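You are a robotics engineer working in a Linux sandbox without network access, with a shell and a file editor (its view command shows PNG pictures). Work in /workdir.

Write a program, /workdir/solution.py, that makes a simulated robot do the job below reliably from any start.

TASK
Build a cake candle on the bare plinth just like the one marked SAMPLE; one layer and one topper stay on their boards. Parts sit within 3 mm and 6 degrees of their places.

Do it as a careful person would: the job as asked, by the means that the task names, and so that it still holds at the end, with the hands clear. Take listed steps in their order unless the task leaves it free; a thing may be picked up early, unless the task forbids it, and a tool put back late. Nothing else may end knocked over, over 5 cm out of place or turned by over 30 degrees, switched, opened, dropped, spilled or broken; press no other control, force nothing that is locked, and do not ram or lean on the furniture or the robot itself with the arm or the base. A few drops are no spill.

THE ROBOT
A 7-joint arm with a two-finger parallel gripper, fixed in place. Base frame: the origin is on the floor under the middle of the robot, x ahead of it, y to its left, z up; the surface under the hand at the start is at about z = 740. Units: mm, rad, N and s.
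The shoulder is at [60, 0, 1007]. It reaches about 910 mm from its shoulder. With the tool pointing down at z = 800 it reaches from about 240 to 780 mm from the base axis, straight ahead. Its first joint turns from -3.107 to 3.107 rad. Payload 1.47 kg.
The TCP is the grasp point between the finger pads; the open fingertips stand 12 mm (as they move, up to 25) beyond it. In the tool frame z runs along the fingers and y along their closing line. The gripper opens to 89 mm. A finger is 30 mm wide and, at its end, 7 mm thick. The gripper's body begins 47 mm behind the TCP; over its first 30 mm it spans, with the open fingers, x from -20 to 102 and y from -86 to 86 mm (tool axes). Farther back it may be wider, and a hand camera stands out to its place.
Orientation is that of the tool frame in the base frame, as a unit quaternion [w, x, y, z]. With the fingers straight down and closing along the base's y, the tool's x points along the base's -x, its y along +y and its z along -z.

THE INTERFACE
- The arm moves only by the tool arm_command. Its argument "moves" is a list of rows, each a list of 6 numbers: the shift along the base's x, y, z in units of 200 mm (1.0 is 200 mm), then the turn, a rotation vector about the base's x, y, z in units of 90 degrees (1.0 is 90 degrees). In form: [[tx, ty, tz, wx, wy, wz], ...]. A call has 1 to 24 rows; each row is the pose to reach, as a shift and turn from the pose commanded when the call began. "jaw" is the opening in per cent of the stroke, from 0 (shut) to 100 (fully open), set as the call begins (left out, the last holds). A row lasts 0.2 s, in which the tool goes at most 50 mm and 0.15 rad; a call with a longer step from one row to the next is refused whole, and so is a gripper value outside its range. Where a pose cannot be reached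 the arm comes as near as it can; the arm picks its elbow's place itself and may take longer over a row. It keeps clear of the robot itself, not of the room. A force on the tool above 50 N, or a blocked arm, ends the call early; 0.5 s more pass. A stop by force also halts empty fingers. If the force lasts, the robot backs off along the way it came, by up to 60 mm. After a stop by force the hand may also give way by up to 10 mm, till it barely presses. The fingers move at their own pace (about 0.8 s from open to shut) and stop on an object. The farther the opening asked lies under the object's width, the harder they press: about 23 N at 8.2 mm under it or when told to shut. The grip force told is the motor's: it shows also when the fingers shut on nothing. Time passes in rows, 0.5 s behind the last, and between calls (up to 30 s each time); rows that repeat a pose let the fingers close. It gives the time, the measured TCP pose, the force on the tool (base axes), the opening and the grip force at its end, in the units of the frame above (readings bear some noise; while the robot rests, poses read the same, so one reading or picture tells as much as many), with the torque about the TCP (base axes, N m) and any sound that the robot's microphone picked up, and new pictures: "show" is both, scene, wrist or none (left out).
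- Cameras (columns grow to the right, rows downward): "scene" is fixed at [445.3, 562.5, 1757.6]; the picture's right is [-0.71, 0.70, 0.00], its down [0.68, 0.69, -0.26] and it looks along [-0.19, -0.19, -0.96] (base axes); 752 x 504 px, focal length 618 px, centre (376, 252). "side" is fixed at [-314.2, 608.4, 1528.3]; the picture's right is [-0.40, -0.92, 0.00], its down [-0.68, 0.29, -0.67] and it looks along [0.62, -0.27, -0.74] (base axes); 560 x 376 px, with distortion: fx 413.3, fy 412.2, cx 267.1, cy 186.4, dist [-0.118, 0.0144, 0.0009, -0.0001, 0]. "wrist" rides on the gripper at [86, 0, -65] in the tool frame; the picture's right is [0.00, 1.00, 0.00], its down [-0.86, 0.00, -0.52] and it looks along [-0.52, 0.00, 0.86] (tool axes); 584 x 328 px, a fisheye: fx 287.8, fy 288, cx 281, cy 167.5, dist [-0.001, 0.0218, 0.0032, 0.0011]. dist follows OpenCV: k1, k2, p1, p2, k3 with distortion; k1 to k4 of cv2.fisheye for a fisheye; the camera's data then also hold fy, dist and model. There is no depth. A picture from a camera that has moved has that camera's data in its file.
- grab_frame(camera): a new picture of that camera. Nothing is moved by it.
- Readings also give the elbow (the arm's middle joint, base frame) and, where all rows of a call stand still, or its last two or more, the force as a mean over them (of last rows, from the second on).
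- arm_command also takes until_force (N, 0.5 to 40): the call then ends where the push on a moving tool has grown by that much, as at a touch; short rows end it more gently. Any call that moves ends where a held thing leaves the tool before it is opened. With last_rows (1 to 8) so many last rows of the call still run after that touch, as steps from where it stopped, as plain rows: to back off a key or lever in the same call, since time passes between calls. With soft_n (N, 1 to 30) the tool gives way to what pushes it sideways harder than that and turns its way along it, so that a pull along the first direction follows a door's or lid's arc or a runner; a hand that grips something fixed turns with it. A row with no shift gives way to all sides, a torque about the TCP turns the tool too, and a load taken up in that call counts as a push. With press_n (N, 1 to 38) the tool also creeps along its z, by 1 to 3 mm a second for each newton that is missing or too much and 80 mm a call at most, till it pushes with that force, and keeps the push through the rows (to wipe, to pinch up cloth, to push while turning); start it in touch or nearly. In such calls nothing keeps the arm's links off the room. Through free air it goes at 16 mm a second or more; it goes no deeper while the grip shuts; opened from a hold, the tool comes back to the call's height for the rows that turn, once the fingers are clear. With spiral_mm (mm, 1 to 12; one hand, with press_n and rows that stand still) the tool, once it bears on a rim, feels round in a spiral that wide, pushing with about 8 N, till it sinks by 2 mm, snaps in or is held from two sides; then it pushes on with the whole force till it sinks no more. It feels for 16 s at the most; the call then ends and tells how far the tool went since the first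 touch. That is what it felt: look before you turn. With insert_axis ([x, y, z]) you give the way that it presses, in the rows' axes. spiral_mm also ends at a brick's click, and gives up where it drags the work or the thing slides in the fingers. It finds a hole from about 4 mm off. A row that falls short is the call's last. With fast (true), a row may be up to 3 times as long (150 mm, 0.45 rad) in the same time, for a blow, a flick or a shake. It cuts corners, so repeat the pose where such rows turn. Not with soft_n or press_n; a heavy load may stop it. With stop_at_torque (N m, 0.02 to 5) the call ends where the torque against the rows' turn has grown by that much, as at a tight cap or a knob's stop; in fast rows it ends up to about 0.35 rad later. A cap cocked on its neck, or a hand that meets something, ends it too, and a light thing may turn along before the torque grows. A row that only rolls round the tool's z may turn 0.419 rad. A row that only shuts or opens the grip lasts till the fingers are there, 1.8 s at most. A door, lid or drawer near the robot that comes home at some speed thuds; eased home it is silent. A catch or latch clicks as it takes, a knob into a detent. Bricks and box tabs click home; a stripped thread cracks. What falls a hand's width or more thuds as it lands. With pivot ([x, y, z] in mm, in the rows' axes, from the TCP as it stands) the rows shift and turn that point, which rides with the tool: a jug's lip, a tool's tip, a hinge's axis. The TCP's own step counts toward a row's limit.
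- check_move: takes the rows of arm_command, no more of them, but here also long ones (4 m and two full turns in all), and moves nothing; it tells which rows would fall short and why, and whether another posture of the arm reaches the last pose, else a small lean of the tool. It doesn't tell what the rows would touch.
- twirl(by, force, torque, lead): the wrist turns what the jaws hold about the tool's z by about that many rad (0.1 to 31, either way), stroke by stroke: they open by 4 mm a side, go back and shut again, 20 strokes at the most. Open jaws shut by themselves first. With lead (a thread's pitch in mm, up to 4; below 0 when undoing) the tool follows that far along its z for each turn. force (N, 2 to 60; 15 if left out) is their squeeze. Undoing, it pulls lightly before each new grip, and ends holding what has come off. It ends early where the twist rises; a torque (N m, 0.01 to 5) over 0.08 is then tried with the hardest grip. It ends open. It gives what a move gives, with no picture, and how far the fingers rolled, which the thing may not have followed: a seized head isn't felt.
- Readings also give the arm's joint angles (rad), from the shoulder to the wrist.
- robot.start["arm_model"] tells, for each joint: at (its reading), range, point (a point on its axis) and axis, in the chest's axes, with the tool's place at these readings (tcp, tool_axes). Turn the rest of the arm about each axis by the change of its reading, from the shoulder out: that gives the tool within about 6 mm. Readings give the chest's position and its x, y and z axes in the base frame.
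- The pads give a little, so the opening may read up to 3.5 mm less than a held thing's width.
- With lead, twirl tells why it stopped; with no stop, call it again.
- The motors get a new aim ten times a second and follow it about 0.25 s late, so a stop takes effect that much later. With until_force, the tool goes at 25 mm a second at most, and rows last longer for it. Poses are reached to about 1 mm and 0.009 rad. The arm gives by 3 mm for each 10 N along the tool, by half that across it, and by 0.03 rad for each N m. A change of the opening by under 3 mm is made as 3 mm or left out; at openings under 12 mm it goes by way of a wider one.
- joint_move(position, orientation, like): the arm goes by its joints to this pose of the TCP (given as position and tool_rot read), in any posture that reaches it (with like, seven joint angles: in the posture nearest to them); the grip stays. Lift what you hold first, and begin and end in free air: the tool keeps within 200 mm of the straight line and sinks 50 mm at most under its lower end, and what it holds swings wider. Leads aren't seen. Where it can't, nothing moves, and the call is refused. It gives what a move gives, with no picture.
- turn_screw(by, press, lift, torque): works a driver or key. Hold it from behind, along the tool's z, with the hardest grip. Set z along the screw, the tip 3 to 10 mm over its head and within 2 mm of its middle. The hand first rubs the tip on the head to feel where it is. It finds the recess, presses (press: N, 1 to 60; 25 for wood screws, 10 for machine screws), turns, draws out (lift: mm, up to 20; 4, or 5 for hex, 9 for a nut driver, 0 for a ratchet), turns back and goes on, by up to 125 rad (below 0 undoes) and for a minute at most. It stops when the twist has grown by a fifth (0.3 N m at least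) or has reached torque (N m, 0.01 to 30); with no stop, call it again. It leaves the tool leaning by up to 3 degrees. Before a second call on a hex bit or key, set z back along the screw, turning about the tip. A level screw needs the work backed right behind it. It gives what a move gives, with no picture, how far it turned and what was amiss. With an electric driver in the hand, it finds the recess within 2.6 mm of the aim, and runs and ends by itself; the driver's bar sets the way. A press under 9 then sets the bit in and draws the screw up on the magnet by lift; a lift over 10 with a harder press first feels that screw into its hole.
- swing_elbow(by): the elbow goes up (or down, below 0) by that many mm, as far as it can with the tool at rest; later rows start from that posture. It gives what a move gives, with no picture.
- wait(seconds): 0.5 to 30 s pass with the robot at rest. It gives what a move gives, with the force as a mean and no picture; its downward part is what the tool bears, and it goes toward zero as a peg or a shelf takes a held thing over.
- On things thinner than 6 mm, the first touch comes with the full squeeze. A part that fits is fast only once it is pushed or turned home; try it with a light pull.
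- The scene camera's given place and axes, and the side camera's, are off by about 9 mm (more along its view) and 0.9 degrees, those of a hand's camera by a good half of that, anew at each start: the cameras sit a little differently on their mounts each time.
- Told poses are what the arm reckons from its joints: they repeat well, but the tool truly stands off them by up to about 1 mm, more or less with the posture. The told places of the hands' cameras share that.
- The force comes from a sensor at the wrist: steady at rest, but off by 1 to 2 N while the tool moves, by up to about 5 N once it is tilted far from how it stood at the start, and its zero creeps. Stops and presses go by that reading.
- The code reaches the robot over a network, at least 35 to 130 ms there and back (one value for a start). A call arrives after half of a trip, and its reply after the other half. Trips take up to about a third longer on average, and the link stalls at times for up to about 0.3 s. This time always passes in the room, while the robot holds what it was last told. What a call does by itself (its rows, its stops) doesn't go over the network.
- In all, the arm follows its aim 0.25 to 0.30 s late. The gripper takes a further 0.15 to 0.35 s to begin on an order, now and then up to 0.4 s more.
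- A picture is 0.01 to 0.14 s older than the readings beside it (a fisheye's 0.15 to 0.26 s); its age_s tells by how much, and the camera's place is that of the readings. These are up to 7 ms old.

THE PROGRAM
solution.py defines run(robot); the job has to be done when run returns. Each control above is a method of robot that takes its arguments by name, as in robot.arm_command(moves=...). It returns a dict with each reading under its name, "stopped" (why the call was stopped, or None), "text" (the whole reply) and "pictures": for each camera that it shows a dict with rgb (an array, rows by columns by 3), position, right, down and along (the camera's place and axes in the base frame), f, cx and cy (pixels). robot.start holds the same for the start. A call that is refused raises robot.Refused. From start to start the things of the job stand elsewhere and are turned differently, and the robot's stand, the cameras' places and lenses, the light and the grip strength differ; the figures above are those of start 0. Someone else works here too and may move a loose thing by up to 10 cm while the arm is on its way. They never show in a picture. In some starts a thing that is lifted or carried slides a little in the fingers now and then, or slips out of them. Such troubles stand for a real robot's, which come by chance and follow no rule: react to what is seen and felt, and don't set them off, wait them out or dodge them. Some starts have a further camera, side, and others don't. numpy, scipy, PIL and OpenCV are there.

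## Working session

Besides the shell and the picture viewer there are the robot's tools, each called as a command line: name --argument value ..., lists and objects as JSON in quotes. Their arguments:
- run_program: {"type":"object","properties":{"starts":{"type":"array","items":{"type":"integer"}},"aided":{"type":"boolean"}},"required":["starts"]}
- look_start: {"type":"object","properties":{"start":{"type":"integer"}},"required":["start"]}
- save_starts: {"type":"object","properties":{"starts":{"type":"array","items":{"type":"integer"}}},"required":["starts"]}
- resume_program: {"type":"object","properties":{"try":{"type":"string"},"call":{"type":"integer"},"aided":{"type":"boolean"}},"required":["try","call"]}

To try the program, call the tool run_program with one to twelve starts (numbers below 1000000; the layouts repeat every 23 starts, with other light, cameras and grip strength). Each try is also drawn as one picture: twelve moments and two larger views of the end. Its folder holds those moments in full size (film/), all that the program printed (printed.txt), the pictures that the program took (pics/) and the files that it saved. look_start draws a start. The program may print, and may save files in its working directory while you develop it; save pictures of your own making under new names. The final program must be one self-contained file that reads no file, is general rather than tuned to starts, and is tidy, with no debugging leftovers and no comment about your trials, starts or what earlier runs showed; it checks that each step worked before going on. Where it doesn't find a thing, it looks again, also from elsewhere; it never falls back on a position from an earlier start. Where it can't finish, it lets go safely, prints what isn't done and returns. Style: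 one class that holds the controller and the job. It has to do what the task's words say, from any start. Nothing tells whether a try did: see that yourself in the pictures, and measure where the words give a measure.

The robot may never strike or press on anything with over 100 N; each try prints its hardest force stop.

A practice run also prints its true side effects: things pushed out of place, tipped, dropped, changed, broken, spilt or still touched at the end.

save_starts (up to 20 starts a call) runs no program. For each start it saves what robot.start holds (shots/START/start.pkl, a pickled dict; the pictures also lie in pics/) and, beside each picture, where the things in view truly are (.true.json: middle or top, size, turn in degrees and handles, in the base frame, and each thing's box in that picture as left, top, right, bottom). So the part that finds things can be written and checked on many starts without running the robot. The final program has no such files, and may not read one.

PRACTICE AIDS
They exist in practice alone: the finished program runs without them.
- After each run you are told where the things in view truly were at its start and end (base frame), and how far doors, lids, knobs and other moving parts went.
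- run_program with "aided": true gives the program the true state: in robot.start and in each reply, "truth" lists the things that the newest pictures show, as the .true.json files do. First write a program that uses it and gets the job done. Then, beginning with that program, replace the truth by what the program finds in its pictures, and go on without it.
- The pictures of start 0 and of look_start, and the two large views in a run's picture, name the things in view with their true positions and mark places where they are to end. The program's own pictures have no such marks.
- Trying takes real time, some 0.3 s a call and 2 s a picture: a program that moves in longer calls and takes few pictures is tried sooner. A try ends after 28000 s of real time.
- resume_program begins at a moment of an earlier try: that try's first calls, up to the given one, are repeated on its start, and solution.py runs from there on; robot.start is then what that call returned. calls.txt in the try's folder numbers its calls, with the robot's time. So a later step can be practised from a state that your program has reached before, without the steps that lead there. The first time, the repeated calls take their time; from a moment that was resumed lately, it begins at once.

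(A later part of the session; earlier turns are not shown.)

run_program --starts '[543,544,545,546,547,548,549,550,551,552,553,554]'

```text
start 543: the program ran to its end; ended at 512 s after 285 calls; force stops 0; side effects: none; picture: runs/043_start543/film.png
truly, at the start (base frame, mm): cake plinth middle [442.0, 394.0, 791.0], turned -49.0 degrees; brown wax layer middle [752.0, 330.0, 758.0], turned -60.0 degrees; pink wax layer middle [614.0, 249.0, 758.0], turned -60.0 degrees; yellow wax layer middle [222.0, 535.0, 758.0], turned -44.0 degrees; cream wax layer middle [683.0, 289.0, 758.0], turned -60.0 degrees; white wax layer middle [277.0, 593.0, 758.0], turned -44.0 degrees; cream swirl middle [176.0, 487.0, 761.0], turned -44.0 degrees; cream swirl middle [557.0, 216.0, 761.0], turned -60.0 degrees; wax macaron middle [583.0, 171.0, 756.0], turned -60.0 degrees; wax heart middle [531.0, 261.0, 759.0], turned -60.0 degrees; wax strawberry middle [139.0, 523.0, 759.0], turned -44.0 degrees
truly, at the end (base frame, mm): cake plinth middle [442.0, 394.0, 791.0], turned -49.0 degrees; brown wax layer middle [442.0, 394.0, 762.0], turned -48.0 degrees; pink wax layer middle [443.0, 394.0, 774.0], turned -48.0 degrees; yellow wax layer middle [442.0, 395.0, 786.0], turned -49.0 degrees; cream wax layer middle [442.0, 395.0, 798.0], turned -49.0 degrees; white wax layer middle [442.0, 395.0, 810.0], turned -49.0 degrees; cream swirl middle [460.0, 375.0, 825.0], turned -48.0 degrees; cream swirl middle [426.0, 414.0, 825.0], turned -48.0 degrees; wax macaron middle [408.0, 433.0, 820.0], turned -49.0 degrees; wax heart middle [442.0, 395.0, 823.0], turned -48.0 degrees; wax strawberry middle [477.0, 356.0, 823.0], turned -48.0 degrees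; wax blueberry middle [214.0, 451.0, 756.0], turned -44.0 degrees; strawberry layer board middle [254.0, 568.0, 751.0], turned -44.0 degrees; green wax layer middle [332.0, 650.0, 758.0], turned -44.0 degrees; sample cake candle middle [606.0, 611.0, 791.0], turned -16.0 degrees; macaron layer board middle [653.0, 272.0, 751.0], turned -60.0 degrees
The sample, from the bottom up: brown, pink, yellow, cream, white, heart, strawberry, macaron
The cake candle is finished.

start 544: the program ran to its end; ended at 604 s after 338 calls; force stops 0; side effects: none; picture: runs/043_start544/film.png
truly, at the start (base frame, mm): cake plinth middle [394.0, 488.0, 791.0], turned -134.0 degrees; brown wax layer middle [596.0, 363.0, 758.0], turned -47.0 degrees; pink wax layer middle [480.0, 253.0, 758.0], turned -47.0 degrees; yellow wax layer middle [195.0, 608.0, 758.0], turned -41.0 degrees; cream wax layer middle [538.0, 308.0, 758.0], turned -47.0 degrees; white wax layer middle [247.0, 669.0, 758.0], turned -41.0 degrees; cream swirl middle [152.0, 558.0, 761.0], turned -41.0 degrees; cream swirl middle [432.0, 207.0, 761.0], turned -47.0 degrees; wax macaron middle [468.0, 169.0, 756.0], turned -47.0 degrees; wax heart middle [396.0, 245.0, 759.0], turned -47.0 degrees; wax strawberry middle [113.0, 592.0, 759.0], turned -41.0 degrees; wax blueberry middle [192.0, 524.0, 756.0], turned -41.0 degrees; strawberry layer board middle [225.0, 643.0, 751.0], turned -41.0 degrees
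truly, at the end (base frame, mm): cake plinth middle [374.0, 577.0, 791.0], turned -131.0 degrees; brown wax layer middle [374.0, 576.0, 762.0], turned 48.0 degrees; pink wax layer middle [374.0, 577.0, 774.0], turned 49.0 degrees; yellow wax layer middle [374.0, 577.0, 786.0], turned -131.0 degrees; cream wax layer middle [374.0, 577.0, 798.0], turned 49.0 degrees; white wax layer middle [374.0, 577.0, 810.0], turned -130.0 degrees; cream swirl middle [357.0, 558.0, 825.0], turned -132.0 degrees; cream swirl middle [391.0, 596.0, 825.0], turned 51.0 degrees; wax macaron middle [340.0, 537.0, 820.0], turned 50.0 degrees; wax heart middle [374.0, 577.0, 823.0], turned 50.0 degrees; wax strawberry middle [407.0, 616.0, 823.0], turned 33.0 degrees; strawberry layer board middle [225.0, 643.0, 751.0], turned -41.0 degrees; green wax layer middle [300.0, 729.0, 758.0], turned -41.0 degrees; wax blueberry middle [192.0, 524.0, 756.0], turned -41.0 degrees; sample cake candle middle [593.0, 599.0, 791.0], turned -27.0 degrees; macaron layer board middle [513.0, 284.0, 751.0], turned -47.0 degrees
Setback: the plinth was not found.
The sample, from the bottom up: brown, pink, yellow, cream, white, heart, strawberry, macaron
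The cake candle is finished.

start 545: the program ran to its end; ended at 466 s after 263 calls; force stops 0; side effects: none; picture: runs/043_start545/film.png
truly, at the start (base frame, mm): cake plinth middle [380.0, 497.0, 791.0], turned -78.0 degrees; brown wax layer middle [587.0, 377.0, 758.0], turned -23.0 degrees; pink wax layer middle [524.0, 230.0, 758.0], turned -23.0 degrees; yellow wax layer middle [139.0, 595.0, 758.0], turned -40.0 degrees; cream wax layer middle [556.0, 303.0, 758.0], turned -23.0 degrees; white wax layer middle [190.0, 656.0, 758.0], turned -40.0 degrees; cream swirl middle [96.0, 545.0, 761.0], turned -40.0 degrees; cream swirl middle [498.0, 169.0, 761.0], turned -23.0 degrees; wax macaron middle [546.0, 149.0, 756.0], turned -23.0 degrees; wax heart middle [451.0, 189.0, 759.0], turned -23.0 degrees; wax strawberry middle [56.0, 579.0, 759.0], turned -40.0 degrees; macaron layer board middle [542.0, 272.0, 751.0], turned -23.0 degrees; sample cake candle middle [492.0, 625.0, 791.0], turned -56.0 degrees; wax blueberry middle [135.0, 511.0, 756.0], turned -40.0 degrees
truly, at the end (base frame, mm): cake plinth middle [380.0, 497.0, 791.0], turned -78.0 degrees; brown wax layer middle [380.0, 498.0, 762.0], turned -78.0 degrees; pink wax layer middle [380.0, 497.0, 774.0], turned -78.0 degrees; yellow wax layer middle [381.0, 498.0, 786.0], turned -77.0 degrees; cream wax layer middle [380.0, 498.0, 798.0], turned -78.0 degrees; white wax layer middle [381.0, 498.0, 810.0], turned -77.0 degrees; cream swirl middle [386.0, 473.0, 825.0], turned -79.0 degrees; cream swirl middle [374.0, 523.0, 825.0], turned -77.0 degrees; wax macaron middle [369.0, 549.0, 820.0], turned -77.0 degrees; wax heart middle [381.0, 498.0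, 823.0], turned -76.0 degrees; wax strawberry middle [392.0, 447.0, 823.0], turned -78.0 degrees; wax blueberry middle [135.0, 511.0, 756.0], turned -40.0 degrees; strawberry layer board middle [168.0, 630.0, 751.0], turned -40.0 degrees; green wax layer middle [242.0, 717.0, 758.0], turned -40.0 degrees; sample cake candle middle [492.0, 625.0, 791.0], turned -56.0 degrees; macaron layer board middle [542.0, 272.0, 751.0], turned -23.0 degrees
The sample, from the bottom up: brown, pink, yellow, cream, white, heart, strawberry, macaron
The cake candle is finished.

start 546: the program ran to its end; ended at 514 s after 285 calls; force stops 0; side effects: none; picture: runs/043_start546/film.png
truly, at the start (base frame, mm): cake plinth middle [418.0, 517.0, 791.0], turned -47.0 degrees; brown wax layer middle [723.0, 425.0, 758.0], turned -46.0 degrees; pink wax layer middle [607.0, 315.0, 758.0], turned -46.0 degrees; yellow wax layer middle [256.0, 660.0, 758.0], turned -46.0 degrees; cream wax layer middle [665.0, 370.0, 758.0], turned -46.0 degrees; white wax layer middle [314.0, 716.0, 758.0], turned -46.0 degrees; cream swirl middle [209.0, 615.0, 761.0], turned -46.0 degrees; cream swirl middle [560.0, 269.0, 761.0], turned -46.0 degrees; wax macaron middle [595.0, 231.0, 756.0], turned -46.0 degrees; wax heart middle [501.0, 241.0, 756.0], turned -54.0 degrees; wax strawberry middle [173.0, 653.0, 759.0], turned -46.0 degrees; macaron layer board middle [640.0, 346.0, 751.0], turned -46.0 degrees
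truly, at the end (base frame, mm): cake plinth middle [418.0, 517.0, 791.0], turned -47.0 degrees; brown wax layer middle [418.0, 517.0, 762.0], turned -48.0 degrees; pink wax layer middle [418.0, 517.0, 774.0], turned -48.0 degrees; yellow wax layer middle [419.0, 517.0, 786.0], turned -47.0 degrees; cream wax layer middle [418.0, 517.0, 798.0], turned -47.0 degrees; white wax layer middle [419.0, 517.0, 810.0], turned -47.0 degrees; cream swirl middle [436.0, 498.0, 825.0], turned -46.0 degrees; cream swirl middle [401.0, 536.0, 825.0], turned -46.0 degrees; wax macaron middle [384.0, 555.0, 820.0], turned -46.0 degrees; wax heart middle [418.0, 517.0, 823.0], turned -47.0 degrees; wax strawberry middle [454.0, 479.0, 823.0], turned -45.0 degrees; wax blueberry middle [244.0, 578.0, 756.0], turned -47.0 degrees; strawberry layer board middle [290.0, 692.0, 751.0], turned -46.0 degrees; green wax layer middle [372.0, 771.0, 758.0], turned -46.0 degrees; sample cake candle middle [572.0, 632.0, 791.0], turned -35.0 degrees; macaron layer board middle [640.0, 346.0, 751.0], turned -46.0 degrees
The sample, from the bottom up: brown, pink, yellow, cream, white, heart, strawberry, macaron
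The cake candle is finished.

start 547: the program ran to its end; ended at 444 s after 265 calls; force stops 0; side effects: none; picture: runs/043_start547/film.png
truly, at the start (base frame, mm): cake plinth middle [397.0, 471.0, 791.0], turned -119.0 degrees; brown wax layer middle [538.0, 370.0, 758.0], turned -24.0 degrees; pink wax layer middle [472.0, 224.0, 758.0], turned -24.0 degrees; yellow wax layer middle [177.0, 604.0, 758.0], turned -62.0 degrees; cream wax layer middle [505.0, 297.0, 758.0], turned -24.0 degrees; white wax layer middle [248.0, 642.0, 758.0], turned -62.0 degrees; cream swirl middle [119.0, 573.0, 761.0], turned -62.0 degrees; cream swirl middle [445.0, 164.0, 761.0], turned -24.0 degrees; wax macaron middle [493.0, 143.0, 756.0], turned -24.0 degrees; wax heart middle [398.0, 186.0, 759.0], turned -24.0 degrees; wax strawberry middle [95.0, 618.0, 759.0], turned -62.0 degrees; macaron layer board middle [491.0, 266.0, 751.0], turned -24.0 degrees
truly, at the end (base frame, mm): cake plinth middle [397.0, 471.0, 791.0], turned -119.0 degrees; brown wax layer middle [397.0, 471.0, 762.0], turned 61.0 degrees; pink wax layer middle [398.0, 471.0, 774.0], turned 61.0 degrees; yellow wax layer middle [398.0, 472.0, 786.0], turned -118.0 degrees; cream wax layer middle [398.0, 471.0, 798.0], turned 61.0 degrees; white wax layer middle [398.0, 472.0, 810.0], turned -119.0 degrees; cream swirl middle [385.0, 449.0, 825.0], turned -121.0 degrees; cream swirl middle [410.0, 495.0, 825.0], turned 60.0 degrees; wax macaron middle [423.0, 518.0, 820.0], turned 60.0 degrees; wax heart middle [398.0, 472.0, 823.0], turned 61.0 degrees; wax strawberry middle [373.0, 426.0, 823.0], turned -120.0 degrees; strawberry layer board middle [218.0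, 626.0, 751.0], turned -62.0 degrees; green wax layer middle [318.0, 680.0, 758.0], turned -62.0 degrees; wax blueberry middle [144.0, 527.0, 756.0], turned -62.0 degrees; sample cake candle middle [554.0, 599.0, 791.0], turned -61.0 degrees; macaron layer board middle [491.0, 266.0, 751.0], turned -24.0 degrees
The sample, from the bottom up: brown, pink, yellow, cream, white, heart, strawberry, macaron
Setback: the white part slipped out of the fingers.
The cake candle is finished.

start 548: the program ran to its end; ended at 442 s after 259 calls; force stops 0; side effects: none; picture: runs/043_start548/film.png
truly, at the start (base frame, mm): cake plinth middle [335.0, 493.0, 791.0], turned -40.0 degrees; brown wax layer middle [611.0, 313.0, 758.0], turned -64.0 degrees; pink wax layer middle [467.0, 243.0, 758.0], turned -64.0 degrees; yellow wax layer middle [91.0, 564.0, 758.0], turned -48.0 degrees; cream wax layer middle [539.0, 278.0, 758.0], turned -64.0 degrees; white wax layer middle [151.0, 618.0, 758.0], turned -48.0 degrees; cream swirl middle [42.0, 520.0, 761.0], turned -48.0 degrees; cream swirl middle [407.0, 214.0, 761.0], turned -64.0 degrees; wax macaron middle [430.0, 168.0, 756.0], turned -64.0 degrees; wax heart middle [385.0, 261.0, 759.0], turned -64.0 degrees; wax strawberry middle [7.0, 559.0, 759.0], turned -48.0 degrees; macaron layer board middle [508.0, 263.0, 751.0], turned -64.0 degrees; sample cake candle middle [475.0, 576.0, 791.0], turned -72.0 degrees
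truly, at the end (base frame, mm): cake plinth middle [335.0, 493.0, 791.0], turned -40.0 degrees; brown wax layer middle [335.0, 494.0, 762.0], turned -40.0 degrees; pink wax layer middle [335.0, 494.0, 774.0], turned -41.0 degrees; yellow wax layer middle [335.0, 494.0, 786.0], turned -41.0 degrees; cream wax layer middle [336.0, 494.0, 798.0], turned -40.0 degrees; white wax layer middle [336.0, 493.0, 810.0], turned -41.0 degrees; cream swirl middle [356.0, 476.0, 825.0], turned -41.0 degrees; cream swirl middle [316.0, 510.0, 825.0], turned -40.0 degrees; wax macaron middle [296.0, 527.0, 820.0], turned -41.0 degrees; wax heart middle [336.0, 493.0, 823.0], turned -41.0 degrees; wax strawberry middle [375.0, 459.0, 823.0], turned -41.0 degrees; wax blueberry middle [77.0, 481.0, 756.0], turned -48.0 degrees; strawberry layer board middle [125.0, 595.0, 751.0], turned -48.0 degrees; green wax layer middle [210.0, 671.0, 758.0], turned -48.0 degrees; sample cake candle middle [475.0, 576.0, 791.0], turned -72.0 degrees; macaron layer board middle [508.0, 263.0, 751.0], turned -64.0 degrees
The sample, from the bottom up: brown, pink, yellow, cream, white, heart, strawberry, macaron
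The cake candle is finished.

start 549: the program ran to its end; ended at 474 s after 277 calls; force stops 0; side effects: none; picture: runs/043_start549/film.png
truly, at the start (base frame, mm): cake plinth middle [425.0, 519.0, 791.0], turned 19.0 degrees; brown wax layer middle [610.0, 455.0, 758.0], turned -44.0 degrees; pink wax layer middle [499.0, 340.0, 758.0], turned -44.0 degrees; yellow wax layer middle [183.0, 680.0, 758.0], turned -33.0 degrees; cream wax layer middle [555.0, 398.0, 758.0], turned -44.0 degrees; white wax layer middle [227.0, 747.0, 758.0], turned -33.0 degrees; cream swirl middle [147.0, 624.0, 761.0], turned -33.0 degrees; cream swirl middle [454.0, 292.0, 761.0], turned -44.0 degrees; wax macaron middle [491.0, 256.0, 756.0], turned -44.0 degrees; wax heart middle [416.0, 328.0, 759.0], turned -44.0 degrees; wax strawberry middle [103.0, 653.0, 759.0], turned -33.0 degrees; macaron layer board middle [531.0, 373.0, 751.0], turned -44.0 degrees; wax blueberry middle [190.0, 596.0, 756.0], turned -33.0 degrees
truly, at the end (base frame, mm): cake plinth middle [425.0, 519.0, 791.0], turned 19.0 degrees; brown wax layer middle [424.0, 518.0, 762.0], turned 19.0 degrees; pink wax layer middle [424.0, 519.0, 774.0], turned 19.0 degrees; yellow wax layer middle [425.0, 519.0, 786.0], turned 19.0 degrees; cream wax layer middle [425.0, 519.0, 798.0], turned 19.0 degrees; white wax layer middle [424.0, 519.0, 810.0], turned 19.0 degrees; cream swirl middle [400.0, 511.0, 825.0], turned 18.0 degrees; cream swirl middle [450.0, 527.0, 825.0], turned 19.0 degrees; wax macaron middle [375.0, 503.0, 820.0], turned 19.0 degrees; wax heart middle [425.0, 519.0, 823.0], turned 20.0 degrees; wax strawberry middle [474.0, 536.0, 823.0], turned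 17.0 degrees; wax blueberry middle [190.0, 595.0, 756.0], turned -33.0 degrees; macaron layer board middle [530.0, 372.0, 751.0], turned -44.0 degrees; sample cake candle middle [537.0, 727.0, 791.0], turned -62.0 degrees; strawberry layer board middle [208.0, 718.0, 751.0], turned -33.0 degrees; green wax layer middle [270.0, 813.0, 758.0], turned -33.0 degrees
The sample, from the bottom up: brown, pink, yellow, cream, white, heart, strawberry, macaron
The cake candle is finished.

start 550: the program ran to its end; ended at 453 s after 270 calls; force stops 0; side effects: none; picture: runs/043_start550/film.png
truly, at the start (base frame, mm): cake plinth middle [425.0, 370.0, 791.0], turned 28.0 degrees; brown wax layer middle [693.0, 255.0, 758.0], turned -66.0 degrees; pink wax layer middle [546.0, 190.0, 758.0], turned -66.0 degrees; yellow wax layer middle [183.0, 498.0, 758.0], turned -50.0 degrees; cream wax layer middle [619.0, 222.0, 758.0], turned -66.0 degrees; white wax layer middle [244.0, 549.0, 758.0], turned -50.0 degrees; cream swirl middle [132.0, 456.0, 761.0], turned -50.0 degrees; cream swirl middle [486.0, 163.0, 761.0], turned -66.0 degrees; wax macaron middle [507.0, 116.0, 756.0], turned -66.0 degrees; wax heart middle [465.0, 211.0, 759.0], turned -66.0 degrees; wax strawberry middle [48.0, 525.0, 756.0], turned 131.0 degrees; wax blueberry middle [165.0, 416.0, 756.0], turned -50.0 degrees; strawberry layer board middle [218.0, 527.0, 751.0], turned -50.0 degrees; green wax layer middle [306.0, 600.0, 758.0], turned -50.0 degrees
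truly, at the end (base frame, mm): cake plinth middle [425.0, 370.0, 791.0], turned 28.0 degrees; brown wax layer middle [426.0, 370.0, 762.0], turned 28.0 degrees; pink wax layer middle [426.0, 371.0, 774.0], turned 28.0 degrees; yellow wax layer middle [425.0, 370.0, 786.0], turned -153.0 degrees; cream wax layer middle [425.0, 371.0, 798.0], turned 28.0 degrees; white wax layer middle [425.0, 370.0, 810.0], turned -152.0 degrees; cream swirl middle [403.0, 359.0, 825.0], turned -150.0 degrees; cream swirl middle [449.0, 383.0, 825.0], turned 30.0 degrees; wax macaron middle [380.0, 346.0, 820.0], turned 44.0 degrees; wax heart middle [425.0, 371.0, 823.0], turned -151.0 degrees; wax strawberry middle [471.0, 395.0, 823.0], turned 33.0 degrees; sample cake candle middle [537.0, 535.0, 791.0], turned -19.0 degrees; wax blueberry middle [165.0, 416.0, 756.0], turned -50.0 degrees; strawberry layer board middle [218.0, 527.0, 751.0], turned -50.0 degrees; green wax layer middle [306.0, 600.0, 758.0], turned -50.0 degrees; macaron layer board middle [588.0, 209.0, 751.0], turned -66.0 degrees
The sample, from the bottom up: brown, pink, yellow, cream, white, heart, strawberry, macaron
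Setback: the yellow part slipped out of the fingers.
The cake candle is finished.

start 551: the program ran to its end; ended at 435 s after 256 calls; force stops 0; side effects: none; picture: runs/043_start551/film.png
truly, at the start (base frame, mm): cake plinth middle [292.0, 405.0, 791.0], turned -43.0 degrees; brown wax layer middle [585.0, 293.0, 758.0], turned -61.0 degrees; pink wax layer middle [445.0, 216.0, 758.0], turned -61.0 degrees; yellow wax layer middle [112.0, 510.0, 758.0], turned -43.0 degrees; cream wax layer middle [515.0, 254.0, 758.0], turned -61.0 degrees; white wax layer middle [167.0, 568.0, 758.0], turned -43.0 degrees; cream swirl middle [67.0, 462.0, 761.0], turned -43.0 degrees; cream swirl middle [387.0, 184.0, 761.0], turned -61.0 degrees; wax macaron middle [412.0, 139.0, 756.0], turned -61.0 degrees; wax heart middle [362.0, 230.0, 759.0], turned -61.0 degrees; wax strawberry middle [29.0, 497.0, 759.0], turned -43.0 degrees; wax blueberry middle [104.0, 426.0, 756.0], turned -43.0 degrees; strawberry layer board middle [144.0, 543.0, 751.0], turned -43.0 degrees; green wax layer middle [222.0, 626.0, 758.0], turned -43.0 degrees; sample cake candle middle [445.0, 580.0, 791.0], turned -51.0 degrees
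truly, at the end (base frame, mm): cake plinth middle [291.0, 405.0, 791.0], turned -43.0 degrees; brown wax layer middle [291.0, 405.0, 762.0], turned -43.0 degrees; pink wax layer middle [292.0, 405.0, 774.0], turned -43.0 degrees; yellow wax layer middle [291.0, 405.0, 786.0], turned -43.0 degrees; cream wax layer middle [292.0, 405.0, 798.0], turned -43.0 degrees; white wax layer middle [292.0, 405.0, 810.0], turned -43.0 degrees; cream swirl middle [311.0, 387.0, 825.0], turned -42.0 degrees; cream swirl middle [272.0, 423.0, 825.0], turned -44.0 degrees; wax macaron middle [253.0, 440.0, 820.0], turned -57.0 degrees; wax heart middle [292.0, 406.0, 823.0], turned -42.0 degrees; wax strawberry middle [330.0, 370.0, 823.0], turned -42.0 degrees; wax blueberry middle [104.0, 426.0, 756.0], turned -43.0 degrees; strawberry layer board middle [143.0, 543.0, 751.0], turned -43.0 degrees; green wax layer middle [222.0, 626.0, 758.0], turned -43.0 degrees; sample cake candle middle [445.0, 580.0, 791.0], turned -51.0 degrees; macaron layer board middle [485.0, 238.0, 751.0], turned -61.0 degrees
The sample, from the bottom up: brown, pink, yellow, cream, white, heart, strawberry, macaron
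The cake candle is finished.

start 552: the program ran to its end; ended at 582 s after 335 calls; force stops 0; side effects: none; picture: runs/043_start552/film.png
truly, at the start (base frame, mm): cake plinth middle [406.0, 480.0, 791.0], turned -131.0 degrees; brown wax layer middle [548.0, 394.0, 758.0], turned -36.0 degrees; pink wax layer middle [455.0, 264.0, 758.0], turned -36.0 degrees; yellow wax layer middle [150.0, 637.0, 758.0], turned -57.0 degrees; cream wax layer middle [502.0, 329.0, 758.0], turned -36.0 degrees; white wax layer middle [217.0, 681.0, 758.0], turned -57.0 degrees; cream swirl middle [95.0, 600.0, 761.0], turned -57.0 degrees; cream swirl middle [417.0, 210.0, 761.0], turned -36.0 degrees; wax macaron middle [459.0, 180.0, 756.0], turned -36.0 degrees; wax heart middle [374.0, 240.0, 759.0], turned -36.0 degrees; wax strawberry middle [66.0, 644.0, 759.0], turned -57.0 degrees; macaron layer board middle [482.0, 301.0, 751.0], turned -36.0 degrees
truly, at the end (base frame, mm): cake plinth middle [347.0, 553.0, 791.0], turned -142.0 degrees; brown wax layer middle [346.0, 553.0, 762.0], turned 38.0 degrees; pink wax layer middle [347.0, 553.0, 774.0], turned 38.0 degrees; yellow wax layer middle [347.0, 553.0, 786.0], turned -142.0 degrees; cream wax layer middle [347.0, 553.0, 798.0], turned 38.0 degrees; white wax layer middle [347.0, 553.0, 810.0], turned -142.0 degrees; cream swirl middle [327.0, 537.0, 825.0], turned -143.0 degrees; cream swirl middle [367.0, 570.0, 825.0], turned 39.0 degrees; wax macaron middle [306.0, 521.0, 820.0], turned 38.0 degrees; wax heart middle [347.0, 553.0, 823.0], turned 38.0 degrees; wax strawberry middle [388.0, 585.0, 823.0], turned -143.0 degrees; strawberry layer board middle [188.0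, 662.0, 751.0], turned -57.0 degrees; wax blueberry middle [123.0, 557.0, 756.0], turned -57.0 degrees; green wax layer middle [284.0, 724.0, 758.0], turned -57.0 degrees; sample cake candle middle [500.0, 621.0, 791.0], turned -53.0 degrees; macaron layer board middle [482.0, 301.0, 751.0], turned -36.0 degrees
Setback: the plinth was not found.
The sample, from the bottom up: brown, pink, yellow, cream, white, heart, strawberry, macaron
The cake candle is finished.

start 553: the program ran to its end; ended at 480 s after 265 calls; force stops 0; side effects: none; picture: runs/043_start553/film.png
truly, at the start (base frame, mm): cake plinth middle [453.0, 558.0, 791.0], turned -151.0 degrees; brown wax layer middle [622.0, 425.0, 758.0], turned -40.0 degrees; pink wax layer middle [519.0, 303.0, 758.0], turned -40.0 degrees; yellow wax layer middle [232.0, 658.0, 758.0], turned -50.0 degrees; cream wax layer middle [571.0, 364.0, 758.0], turned -40.0 degrees; white wax layer middle [293.0, 710.0, 758.0], turned -50.0 degrees; cream swirl middle [181.0, 616.0, 761.0], turned -50.0 degrees; cream swirl middle [477.0, 252.0, 761.0], turned -40.0 degrees; wax macaron middle [516.0, 219.0, 756.0], turned -40.0 degrees; wax heart middle [437.0, 286.0, 759.0], turned -40.0 degrees; wax strawberry middle [148.0, 656.0, 759.0], turned -50.0 degrees; macaron layer board middle [549.0, 338.0, 751.0], turned -40.0 degrees
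truly, at the end (base frame, mm): cake plinth middle [453.0, 558.0, 791.0], turned -151.0 degrees; brown wax layer middle [453.0, 558.0, 762.0], turned 29.0 degrees; pink wax layer middle [453.0, 558.0, 774.0], turned 29.0 degrees; yellow wax layer middle [453.0, 558.0, 786.0], turned -150.0 degrees; cream wax layer middle [454.0, 558.0, 798.0], turned 30.0 degrees; white wax layer middle [453.0, 558.0, 810.0], turned -150.0 degrees; cream swirl middle [430.0, 545.0, 825.0], turned 27.0 degrees; cream swirl middle [476.0, 571.0, 825.0], turned 29.0 degrees; wax macaron middle [498.0, 584.0, 820.0], turned -151.0 degrees; wax heart middle [453.0, 558.0, 823.0], turned 30.0 degrees; wax strawberry middle [408.0, 532.0, 823.0], turned 26.0 degrees; wax blueberry middle [215.0, 576.0, 756.0], turned -50.0 degrees; strawberry layer board middle [267.0, 688.0, 751.0], turned -50.0 degrees; green wax layer middle [354.0, 761.0, 758.0], turned -50.0 degrees; sample cake candle middle [597.0, 674.0, 791.0], turned -65.0 degrees; macaron layer board middle [548.0, 338.0, 751.0], turned -40.0 degrees
The sample, from the bottom up: brown, pink, yellow, cream, white, heart, strawberry, macaron
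The cake candle is finished.

start 554: the program ran to its end; ended at 448 s after 264 calls; force stops 0; side effects: none; picture: runs/043_start554/film.png
truly, at the start (base frame, mm): cake plinth middle [390.0, 507.0, 791.0], turned -55.0 degrees; brown wax layer middle [616.0, 313.0, 758.0], turned -47.0 degrees; pink wax layer middle [498.0, 204.0, 758.0], turned -47.0 degrees; yellow wax layer middle [149.0, 616.0, 758.0], turned -23.0 degrees; cream wax layer middle [557.0, 258.0, 758.0], turned -47.0 degrees; white wax layer middle [181.0, 690.0, 758.0], turned -23.0 degrees; cream swirl middle [123.0, 556.0, 761.0], turned -23.0 degrees; cream swirl middle [450.0, 160.0, 761.0], turned -47.0 degrees; wax macaron middle [485.0, 121.0, 756.0], turned -47.0 degrees; wax heart middle [414.0, 198.0, 759.0], turned -47.0 degrees; wax strawberry middle [75.0, 576.0, 759.0], turned -23.0 degrees; macaron layer board middle [532.0, 235.0, 751.0], turned -47.0 degrees; sample cake candle middle [540.0, 564.0, 791.0], turned -20.0 degrees
truly, at the end (base frame, mm): cake plinth middle [390.0, 507.0, 791.0], turned -55.0 degrees; brown wax layer middle [389.0, 507.0, 762.0], turned -55.0 degrees; pink wax layer middle [390.0, 507.0, 774.0], turned -55.0 degrees; yellow wax layer middle [390.0, 508.0, 786.0], turned -55.0 degrees; cream wax layer middle [390.0, 507.0, 798.0], turned -55.0 degrees; white wax layer middle [390.0, 507.0, 810.0], turned -55.0 degrees; cream swirl middle [405.0, 486.0, 825.0], turned -54.0 degrees; cream swirl middle [375.0, 528.0, 825.0], turned -54.0 degrees; wax macaron middle [360.0, 550.0, 820.0], turned -54.0 degrees; wax heart middle [390.0, 507.0, 823.0], turned -54.0 degrees; wax strawberry middle [420.0, 465.0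, 823.0], turned -54.0 degrees; wax blueberry middle [171.0, 535.0, 756.0], turned -23.0 degrees; strawberry layer board middle [167.0, 659.0, 751.0], turned -23.0 degrees; sample cake candle middle [540.0, 564.0, 791.0], turned -20.0 degrees; green wax layer middle [212.0, 763.0, 758.0], turned -23.0 degrees; macaron layer board middle [532.0, 235.0, 751.0], turned -47.0 degrees
The sample, from the bottom up: brown, pink, yellow, cream, white, heart, strawberry, macaron
The cake candle is finished.
```

View /workdir/runs/043_start544/film.png

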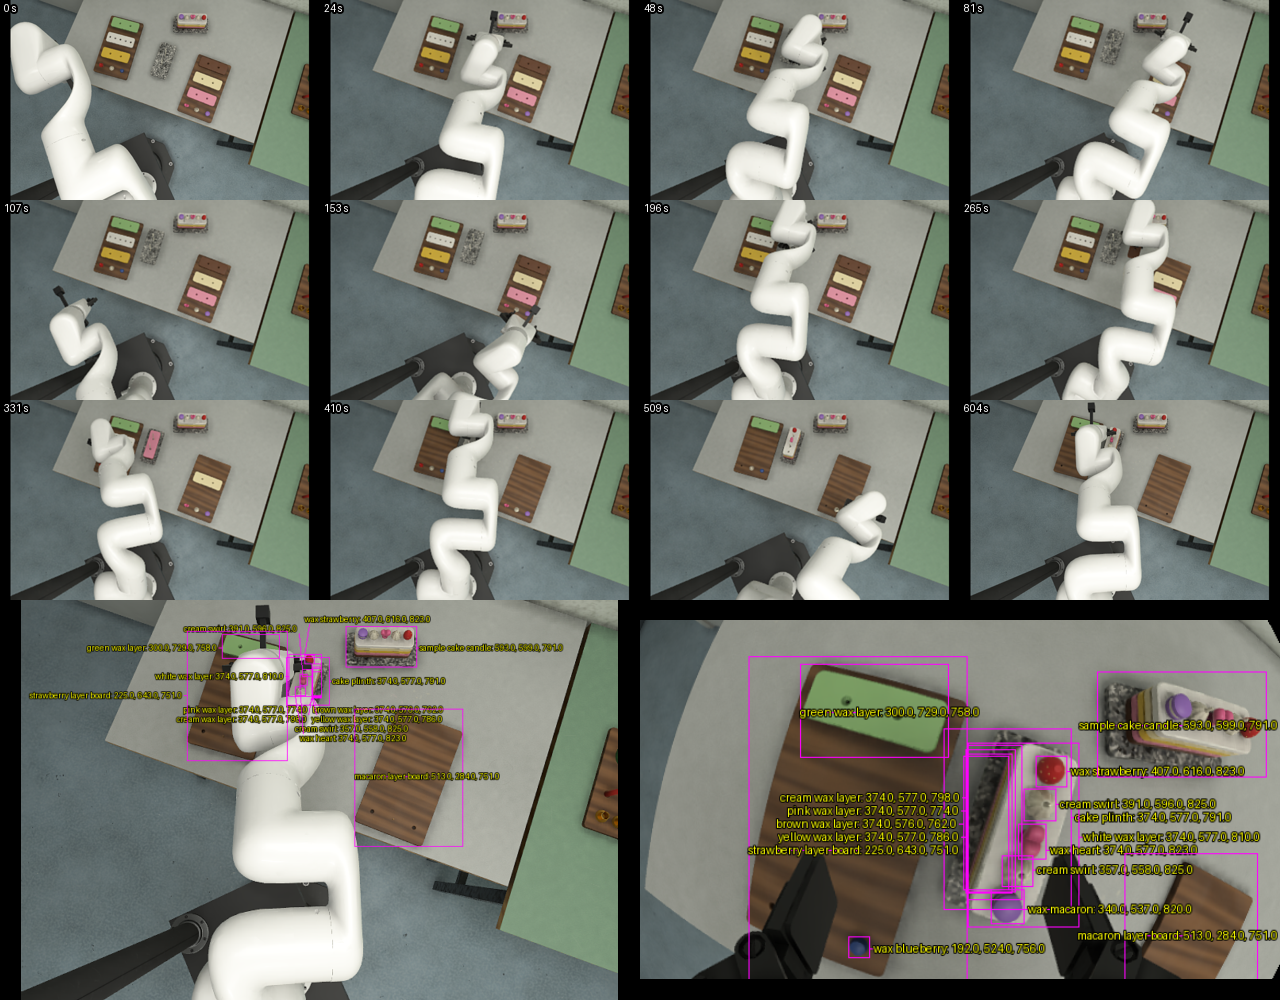

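View /workdir/runs/043_start550/film.png

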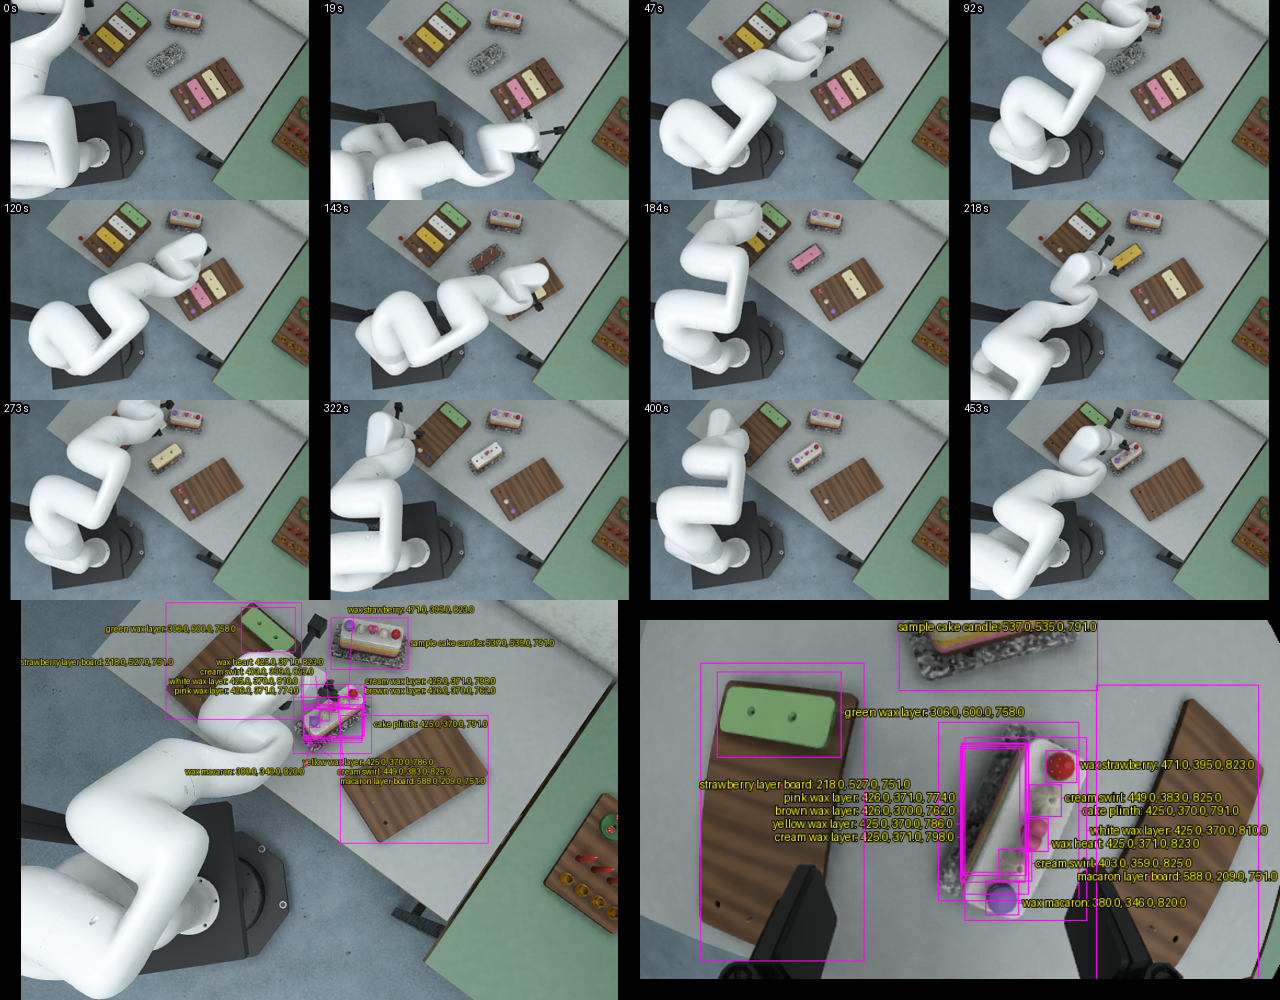

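```bash
cd /workdir && grep -n -A3 "^class " solution.py; sed -n 1,110p solution.py; ls runs/043_start550 runs/043_start550/film
```

```text
80:class Setback(Exception):
81-    """Something went otherwise than planned; the step is worth another try."""
82-
83-
--
288:class CakeBuilder:
289-    """The arm's controller and the job."""
290-
291-    def __init__(self, robot):
"""Builds a copy of the sample cake candle on the bare plinth.

Lengths are in mm, angles in rad, and a pose is a 4 x 4 matrix in the base frame. A part's
origin is the middle of the face that it stands on, with z up and x along its longer side.
"""
import contextlib
import functools
import itertools
from types import SimpleNamespace as Record

import cv2
import numpy as np
from scipy import ndimage, optimize, spatial
from scipy.spatial.transform import Rotation

# The arm and the hand.
STROKE = 89.0
STRAIGHTEST_ELBOW = 0.68
FINGERS = [0, 1, 4, 5]      # which of the hand's boxes are the fingers
CAMERA_DOWN = 0.54          # the tool's pitch at which the wrist camera looks straight down
MAP_STEP = 2.5
APPROACH = 45.0             # the length of the guarded way down to a part
TOUCH = 7.0                 # the force, in N, that ends a guarded move
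PICK_PLAY, RELEASE_PLAY = 14.0, 7.0     # how much wider than a part the fingers open

# The kit.
TABLE_HEIGHT = 740.0
BOARD = np.array([168.0, 296.0, 12.0])
PLINTH = np.array([172.0, 80.0, 16.0])
LAYER = np.array([136.0, 50.0, 12.0])
WICKS = (-26.0, 26.0)
WICK_LENGTH = 87.0
PEG_HOLES = (0.0, -52.0, 52.0)
PEG_LENGTH = 9.0
NARROWEST_TOPPER = 12.0
LAYER_COUNT = 5
GRAIN = 1.5                 # the size of the granite's spots
SURE_MATCH = 15.0           # a score for their pattern that chance doesn't reach

# Where the camera goes: distances and bearings of the usual and of a wider survey, and the views
# of the plinth as a turn of the hand and the camera's place ahead of, beside and above it.
SURVEYS = ((400, 530, 660, 790), (-0.55, 0.0, 0.55)), ((720, 590, 460), (-0.8, -0.27, 0.27, 0.8))
PLINTH_VIEWS = ((0.0, 0, 70, 225), (-1.2, 115, 0, 195), (-2.4, 120, 0, 200), (0.0, 165, 0, 200),
                (0.0, 0, -70, 225), (1.2, 52, 0, 215), (2.4, 115, 0, 195))

# Tolerances of the job, and how often a part is tried.
PLACE_ERROR = 3.0
TURN_ERROR = np.radians(6)
TRIES = 12

LAYERS = ("brown", "pink", "yellow", "cream", "white", "green")
PEGGED = ("heart", "strawberry", "macaron", "blueberry")

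# Logarithms of brightness, red/green and blue/green, less those of the grey table.
COLOURS = {
    "brown": (-0.7, 0.345, -0.21), "pink": (0.1, 0.42, 0.15), "yellow": (-0.1, 0.19, -0.82),
    "cream": (0.3, 0.07, -0.21), "white": (0.3, 0.02, -0.01), "green": (-0.1, -0.23, -0.36),
    "heart": (-0.2, 0.76, 0.34), "strawberry": (-0.8, 1.2, -0.08), "macaron": (0.0, 0.27, 0.49),
    "blueberry": (-0.6, -0.22, 0.46), "swirl": (0.0, 0.06, -0.095),
    "wood": (-0.7, 0.3, -0.255), "table": (0.0, 0.0, 0.0),
}
# Radius against height of the round toppers, and of the heart's foot.
PROFILES = {
    "swirl": ((7.5, 0), (10.2, 2), (11, 4.5), (9.8, 8.5), (7.8, 12.5), (3.6, 18)),
    "strawberry": ((5.5, 0), (8.8, 3), (10.4, 8), (9.8, 13), (7.4, 18.5), (2.8, 24)),
    "macaron": ((8.5, 0), (10.8, 2.5), (10.9, 10), (10.8, 14.5), (8, 17), (2, 18)),
    "blueberry": ((4.5, 0), (8, 3.5), (9.4, 8.5), (8.6, 13), (6.5, 16.5)),
    "heart": ((6.3, 0), (6.3, 2)),
    "lump": ((15, 10),),        # what any topper fits into, however it lies
}
# The tilts at which a topper comes to rest when it isn't upright.
RESTING_TILTS = {"swirl": (90, 128), "strawberry": (101,), "macaron": (90, 140, 180),
                 "blueberry": (100, 150, 180), "heart": (92, 180)}

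UP = np.array([0.0, 0.0, 1.0])
MOTIONS = np.eye(6)
OUTWARD = np.array([(np.cos(angle), np.sin(angle)) for angle in np.radians(range(0, 360, 8))])


class Setback(Exception):
    """Something went otherwise than planned; the step is worth another try."""


def shift(x=0.0, y=0.0, z=0.0):
    frame = np.eye(4)
    frame[:3, 3] = x, y, z
    return frame


def turn(x=0.0, y=0.0, z=0.0):
    frame = np.eye(4)
    frame[:3, :3] = cv2.Rodrigues(np.array([x, y, z], float))[0]
    return frame


def pose(axes, position):
    frame = shift(*position)
    frame[:3, :3] = axes
    return frame


def apply(frame, points):
    return np.asarray(points) @ frame[:3, :3].T + frame[:3, 3]


def offset(start, goal):
    """The shift and the rotation vector, in base axes, that lead from one pose to another."""
    rotation = Rotation.from_matrix(goal[:3, :3] @ start[:3, :3].T)
    return goal[:3, 3] - start[:3, 3], rotation.as_rotvec()

runs/043_start550:
calls.txt
film
film.png
pics
printed.txt
solution.py

runs/043_start550/film:
00_0s.png
01_19s.png
02_47s.png
03_92s.png
04_120s.png
05_143s.png
06_184s.png
07_218s.png
08_273s.png
09_322s.png
10_400s.png
11_453s.png
```

```bash
cd /workdir && head -5 runs/043_start544/calls.txt | cut -c1-260; echo ...; for s in 531 532 533 534 535 536 537 538 539 540 541 542; do echo "$s: $(grep -h -v -e '^The sample' runs/042_start$s/printed.txt | tr '\n' ' ' | cut -c1-250)"; done; ls runs/043_start544/pics | tail -4; ls runs/043_start544/pics | wc -l; ls runs/042_start534 runs/042_start534/film
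```

```text
1 5.5 s arm_command
2 6.6 s arm_command
3 6.7 s grab_frame
4 8.8 s arm_command
5 9.0 s grab_frame
...
531: Setback: the swirl part slipped out of the fingers. The cake candle is finished. 
532: The cake candle is finished. 
533: The cake candle is finished. 
534: Setback: the heart part slipped out of the fingers. The cake candle is finished. 
535: The cake candle is finished. 
536: The cake candle is finished. 
537: The cake candle is finished. 
538: The cake candle is finished. 
539: The cake candle is finished. 
540: The cake candle is finished. 
541: Setback: something is in the way of the pink part. Setback: the pink part slipped out of the fingers. The cake candle is finished. 
542: The cake candle is finished. 
379_wrist.json
379_wrist.png
381_wrist.json
381_wrist.png
242
runs/042_start534:
calls.txt
film
film.png
pics
printed.txt
solution.py

runs/042_start534/film:
00_0s.png
01_26s.png
02_46s.png
03_91s.png
04_111s.png
05_141s.png
06_170s.png
07_215s.png
08_253s.png
09_321s.png
10_378s.png
11_459s.png
```

```bash
cd /workdir && cat > /tmp/m.py <<'E'
import numpy as np
# plinth (x, y, turn), then brown, pink, yellow, cream, white, swirl, swirl, macaron, heart, strawberry
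R={
543:[(442,394,-49),(442,394,-48),(443,394,-48),(442,395,-49),(442,395,-49),(442,395,-49),(460,375,-48),(426,414,-48),(408,433,-49),(442,395,-48),(477,356,-48)],
544:[(374,577,-131),(374,576,48),(374,577,49),(374,577,-131),(374,577,49),(374,577,-130),(357,558,-132),(391,596,51),(340,537,50),(374,577,50),(407,616,33)],
545:[(380,497,-78),(380,498,-78),(380,497,-78),(381,498,-77),(380,498,-78),(381,498,-77),(386,473,-79),(374,523,-77),(369,549,-77),(381,498,-76),(392,447,-78)],
546:[(418,517,-47),(418,517,-48),(418,517,-48),(419,517,-47),(418,517,-47),(419,517,-47),(436,498,-46),(401,536,-46),(384,555,-46),(418,517,-47),(454,479,-45)],
547:[(397,471,-119),(397,471,61),(398,471,61),(398,472,-118),(398,471,61),(398,472,-119),(385,449,-121),(410,495,60),(423,518,60),(398,472,61),(373,426,-120)],
548:[(335,493,-40),(335,494,-40),(335,494,-41),(335,494,-41),(336,494,-40),(336,493,-41),(356,476,-41),(316,510,-40),(296,527,-41),(336,493,-41),(375,459,-41)],
549:[(425,519,19),(424,518,19),(424,519,19),(425,519,19),(425,519,19),(424,519,19),(400,511,18),(450,527,19),(375,503,19),(425,519,20),(474,536,17)],
550:[(425,370,28),(426,370,28),(426,371,28),(425,370,-153),(425,371,28),(425,370,-152),(403,359,-150),(449,383,30),(380,346,44),(425,371,-151),(471,395,33)],
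551:[(291,405,-43),(291,405,-43),(292,405,-43),(291,405,-43),(292,405,-43),(292,405,-43),(311,387,-42),(272,423,-44),(253,440,-57),(292,406,-42),(330,370,-42)],
552:[(347,553,-142),(346,553,38),(347,553,38),(347,553,-142),(347,553,38),(347,553,-142),(327,537,-143),(367,570,39),(306,521,38),(347,553,38),(388,585,-143)],
553:[(453,558,-151),(453,558,29),(453,558,29),(453,558,-150),(454,558,30),(453,558,-150),(430,545,27),(476,571,29),(498,584,-151),(453,558,30),(408,532,26)],
554:[(390,507,-55),(389,507,-55),(390,507,-55),(390,508,-55),(390,507,-55),(390,507,-55),(405,486,-54),(375,528,-54),(360,550,-54),(390,507,-54),(420,465,-54)]}
off=[0,0,0,0,0,26,26,52,0,52]
for s,r in R.items():
    c=np.array(r[0][:2],float);a=np.radians(r[0][2]);u=np.array([np.cos(a),np.sin(a)])
    e=[min(np.linalg.norm(np.array(p[:2])-c-k*o*u) for k in(1,-1)) for p,o in zip(r[1:],off)]
    t=[abs((p[2]-r[0][2]+90)%180-90) for p in r[1:]]
    print(s,'max mm %.1f'%max(e),'layers/heart deg',max(t[:5]+[t[8]]),'round spin',max(t[5:8]+[t[9]]))
E
python3 /tmp/m.py
```

```text
543 max mm 1.5 layers/heart deg 1 round spin 1
544 max mm 1.1 layers/heart deg 1 round spin 16
545 max mm 1.6 layers/heart deg 2 round spin 1
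546 max mm 1.5 layers/heart deg 1 round spin 2
547 max mm 1.7 layers/heart deg 1 round spin 2
548 max mm 1.4 layers/heart deg 1 round spin 1
549 max mm 1.4 layers/heart deg 1 round spin 2
550 max mm 1.5 layers/heart deg 1 round spin 16
551 max mm 1.4 layers/heart deg 1 round spin 14
552 max mm 1.1 layers/heart deg 0 round spin 1
553 max mm 1.0 layers/heart deg 1 round spin 3
554 max mm 1.0 layers/heart deg 1 round spin 1
```

```bash
cd /workdir && ls src && wc -l src/* && grep -n "    def \|^def " solution.py | awk '{printf "%s %s | ", $1, $3} END{print ""}' | cut -c1-5000
```

```text
s0.py
s1.py
s2.py
s3.py
s4.py
s5.py
s6.py
s7.py
s8.py
  287 src/s0.py
  158 src/s1.py
   74 src/s2.py
  111 src/s3.py
  186 src/s4.py
  129 src/s5.py
  164 src/s6.py
  329 src/s7.py
  108 src/s8.py
 1546 total
84:def y=0.0, | 90:def y=0.0, | 96:def position): | 102:def points): | 106:def goal): | 112:def second): | 116:def  | 120:def  | 124:def second): | 129:def  | 134:def pitch): | 139:def  | 143:def  | 147:def  | 151:def  | 160:def high, | 167:def  | 171:def points): | 176:def below=0.0): | 181:def  | 186:def way): | 192:def  | 207:def  | 216:def  | 233:def  | 240:def aslant): | 266:def  | 271:def kind): | 279:def inner, | 291: __init__(self, | 312: tool(self): | 316: bearing(self, | 319: forward(self, | 332: solve(self, | 357: within_reach(self, | 365: raised(self, | 373: update(self, | 381: command(self, | 386: move(self, | 403: set_opening(self, | 406: rise(self): | 414: repose(self, | 423: travel(self, | 447: photograph(self): | 457: project(self, | 465: pixel_colours(self, | 471: colours(self, | 474: eye(self, | 477: rays(self, | 488: ground_points(self, | 492: without(self, | 503: look(self, | 521: mosaic(self, | 537: find_slab(points, | 550: find_plinth(self, | 559: texture(self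, | 565: blurred(radius): | 571: match_granite(self, | 593: calibrate(self, | 595: disagreement(change, | 611: find_wicks(self, | 630: sightings(self, | 653: layer_score(self, | 667: silhouette(self, | 685: topper_edges(self, | 694: layer_edges(self, | 716: fit(self, | 726: moved(by): | 751: extents(self, | 756: triangulate(self, | 763: measure_layer(self, | 779: measure_topper(self, | 786: best(rest, | 801: can_stand(self, | 813: find_boards(self, | 824: find_bare_table(points, | 830: find_sample(self, | 846: read_stripes(self, | 861: find_parts(self, | 883: track_plinth(self, | 885: search(top, | 909: cake_clouds(self, | 916: sample_clouds(self): | 921: relief(self, | 932: height(points): | 939: survey(self, | 952: study_plinth(self, | 973: study_sample(self): | 995: take_stock(self, | 1020: list_parts(self, | 1031: close_views(self, | 1045: inspect(self, | 1061: measure(self, | 1080: forget(self, | 1083: settle(self, | 1092: still_there(self, | 1101: headroom(self, | 1105: lift(tool, | 1115: holds(self, | 1137: placing(self, | 1157: plan(self, | 1163: free_sites(self, | 1193: resting(flat, | 1200: ways_out(self, | 1207: suits(way): | 1223: shoves(self, | 1251: pick(self, | 1271: lower(self, | 1276: release(self): | 1283: thread(self, | 1292: plug(self, | 1304: put_on_cake(self, | 1306: placing(): | 1321: watch_plinth(self, | 1328: cost(side): | 1339: set_aside(self, | 1363: needed(self, | 1367: clear(self, | 1376: make_room(self, | 1389: drag(self, | 1408: let_go(self): | 1422: is_seated(self, | 1429: advance(self, | 1444: fetch(self, | 1460: work_on(self, | 1470: prepare(self): | 1475: persist(self, | 1495: assemble(self): | 1509: build(self): | 1522:def  | 
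```

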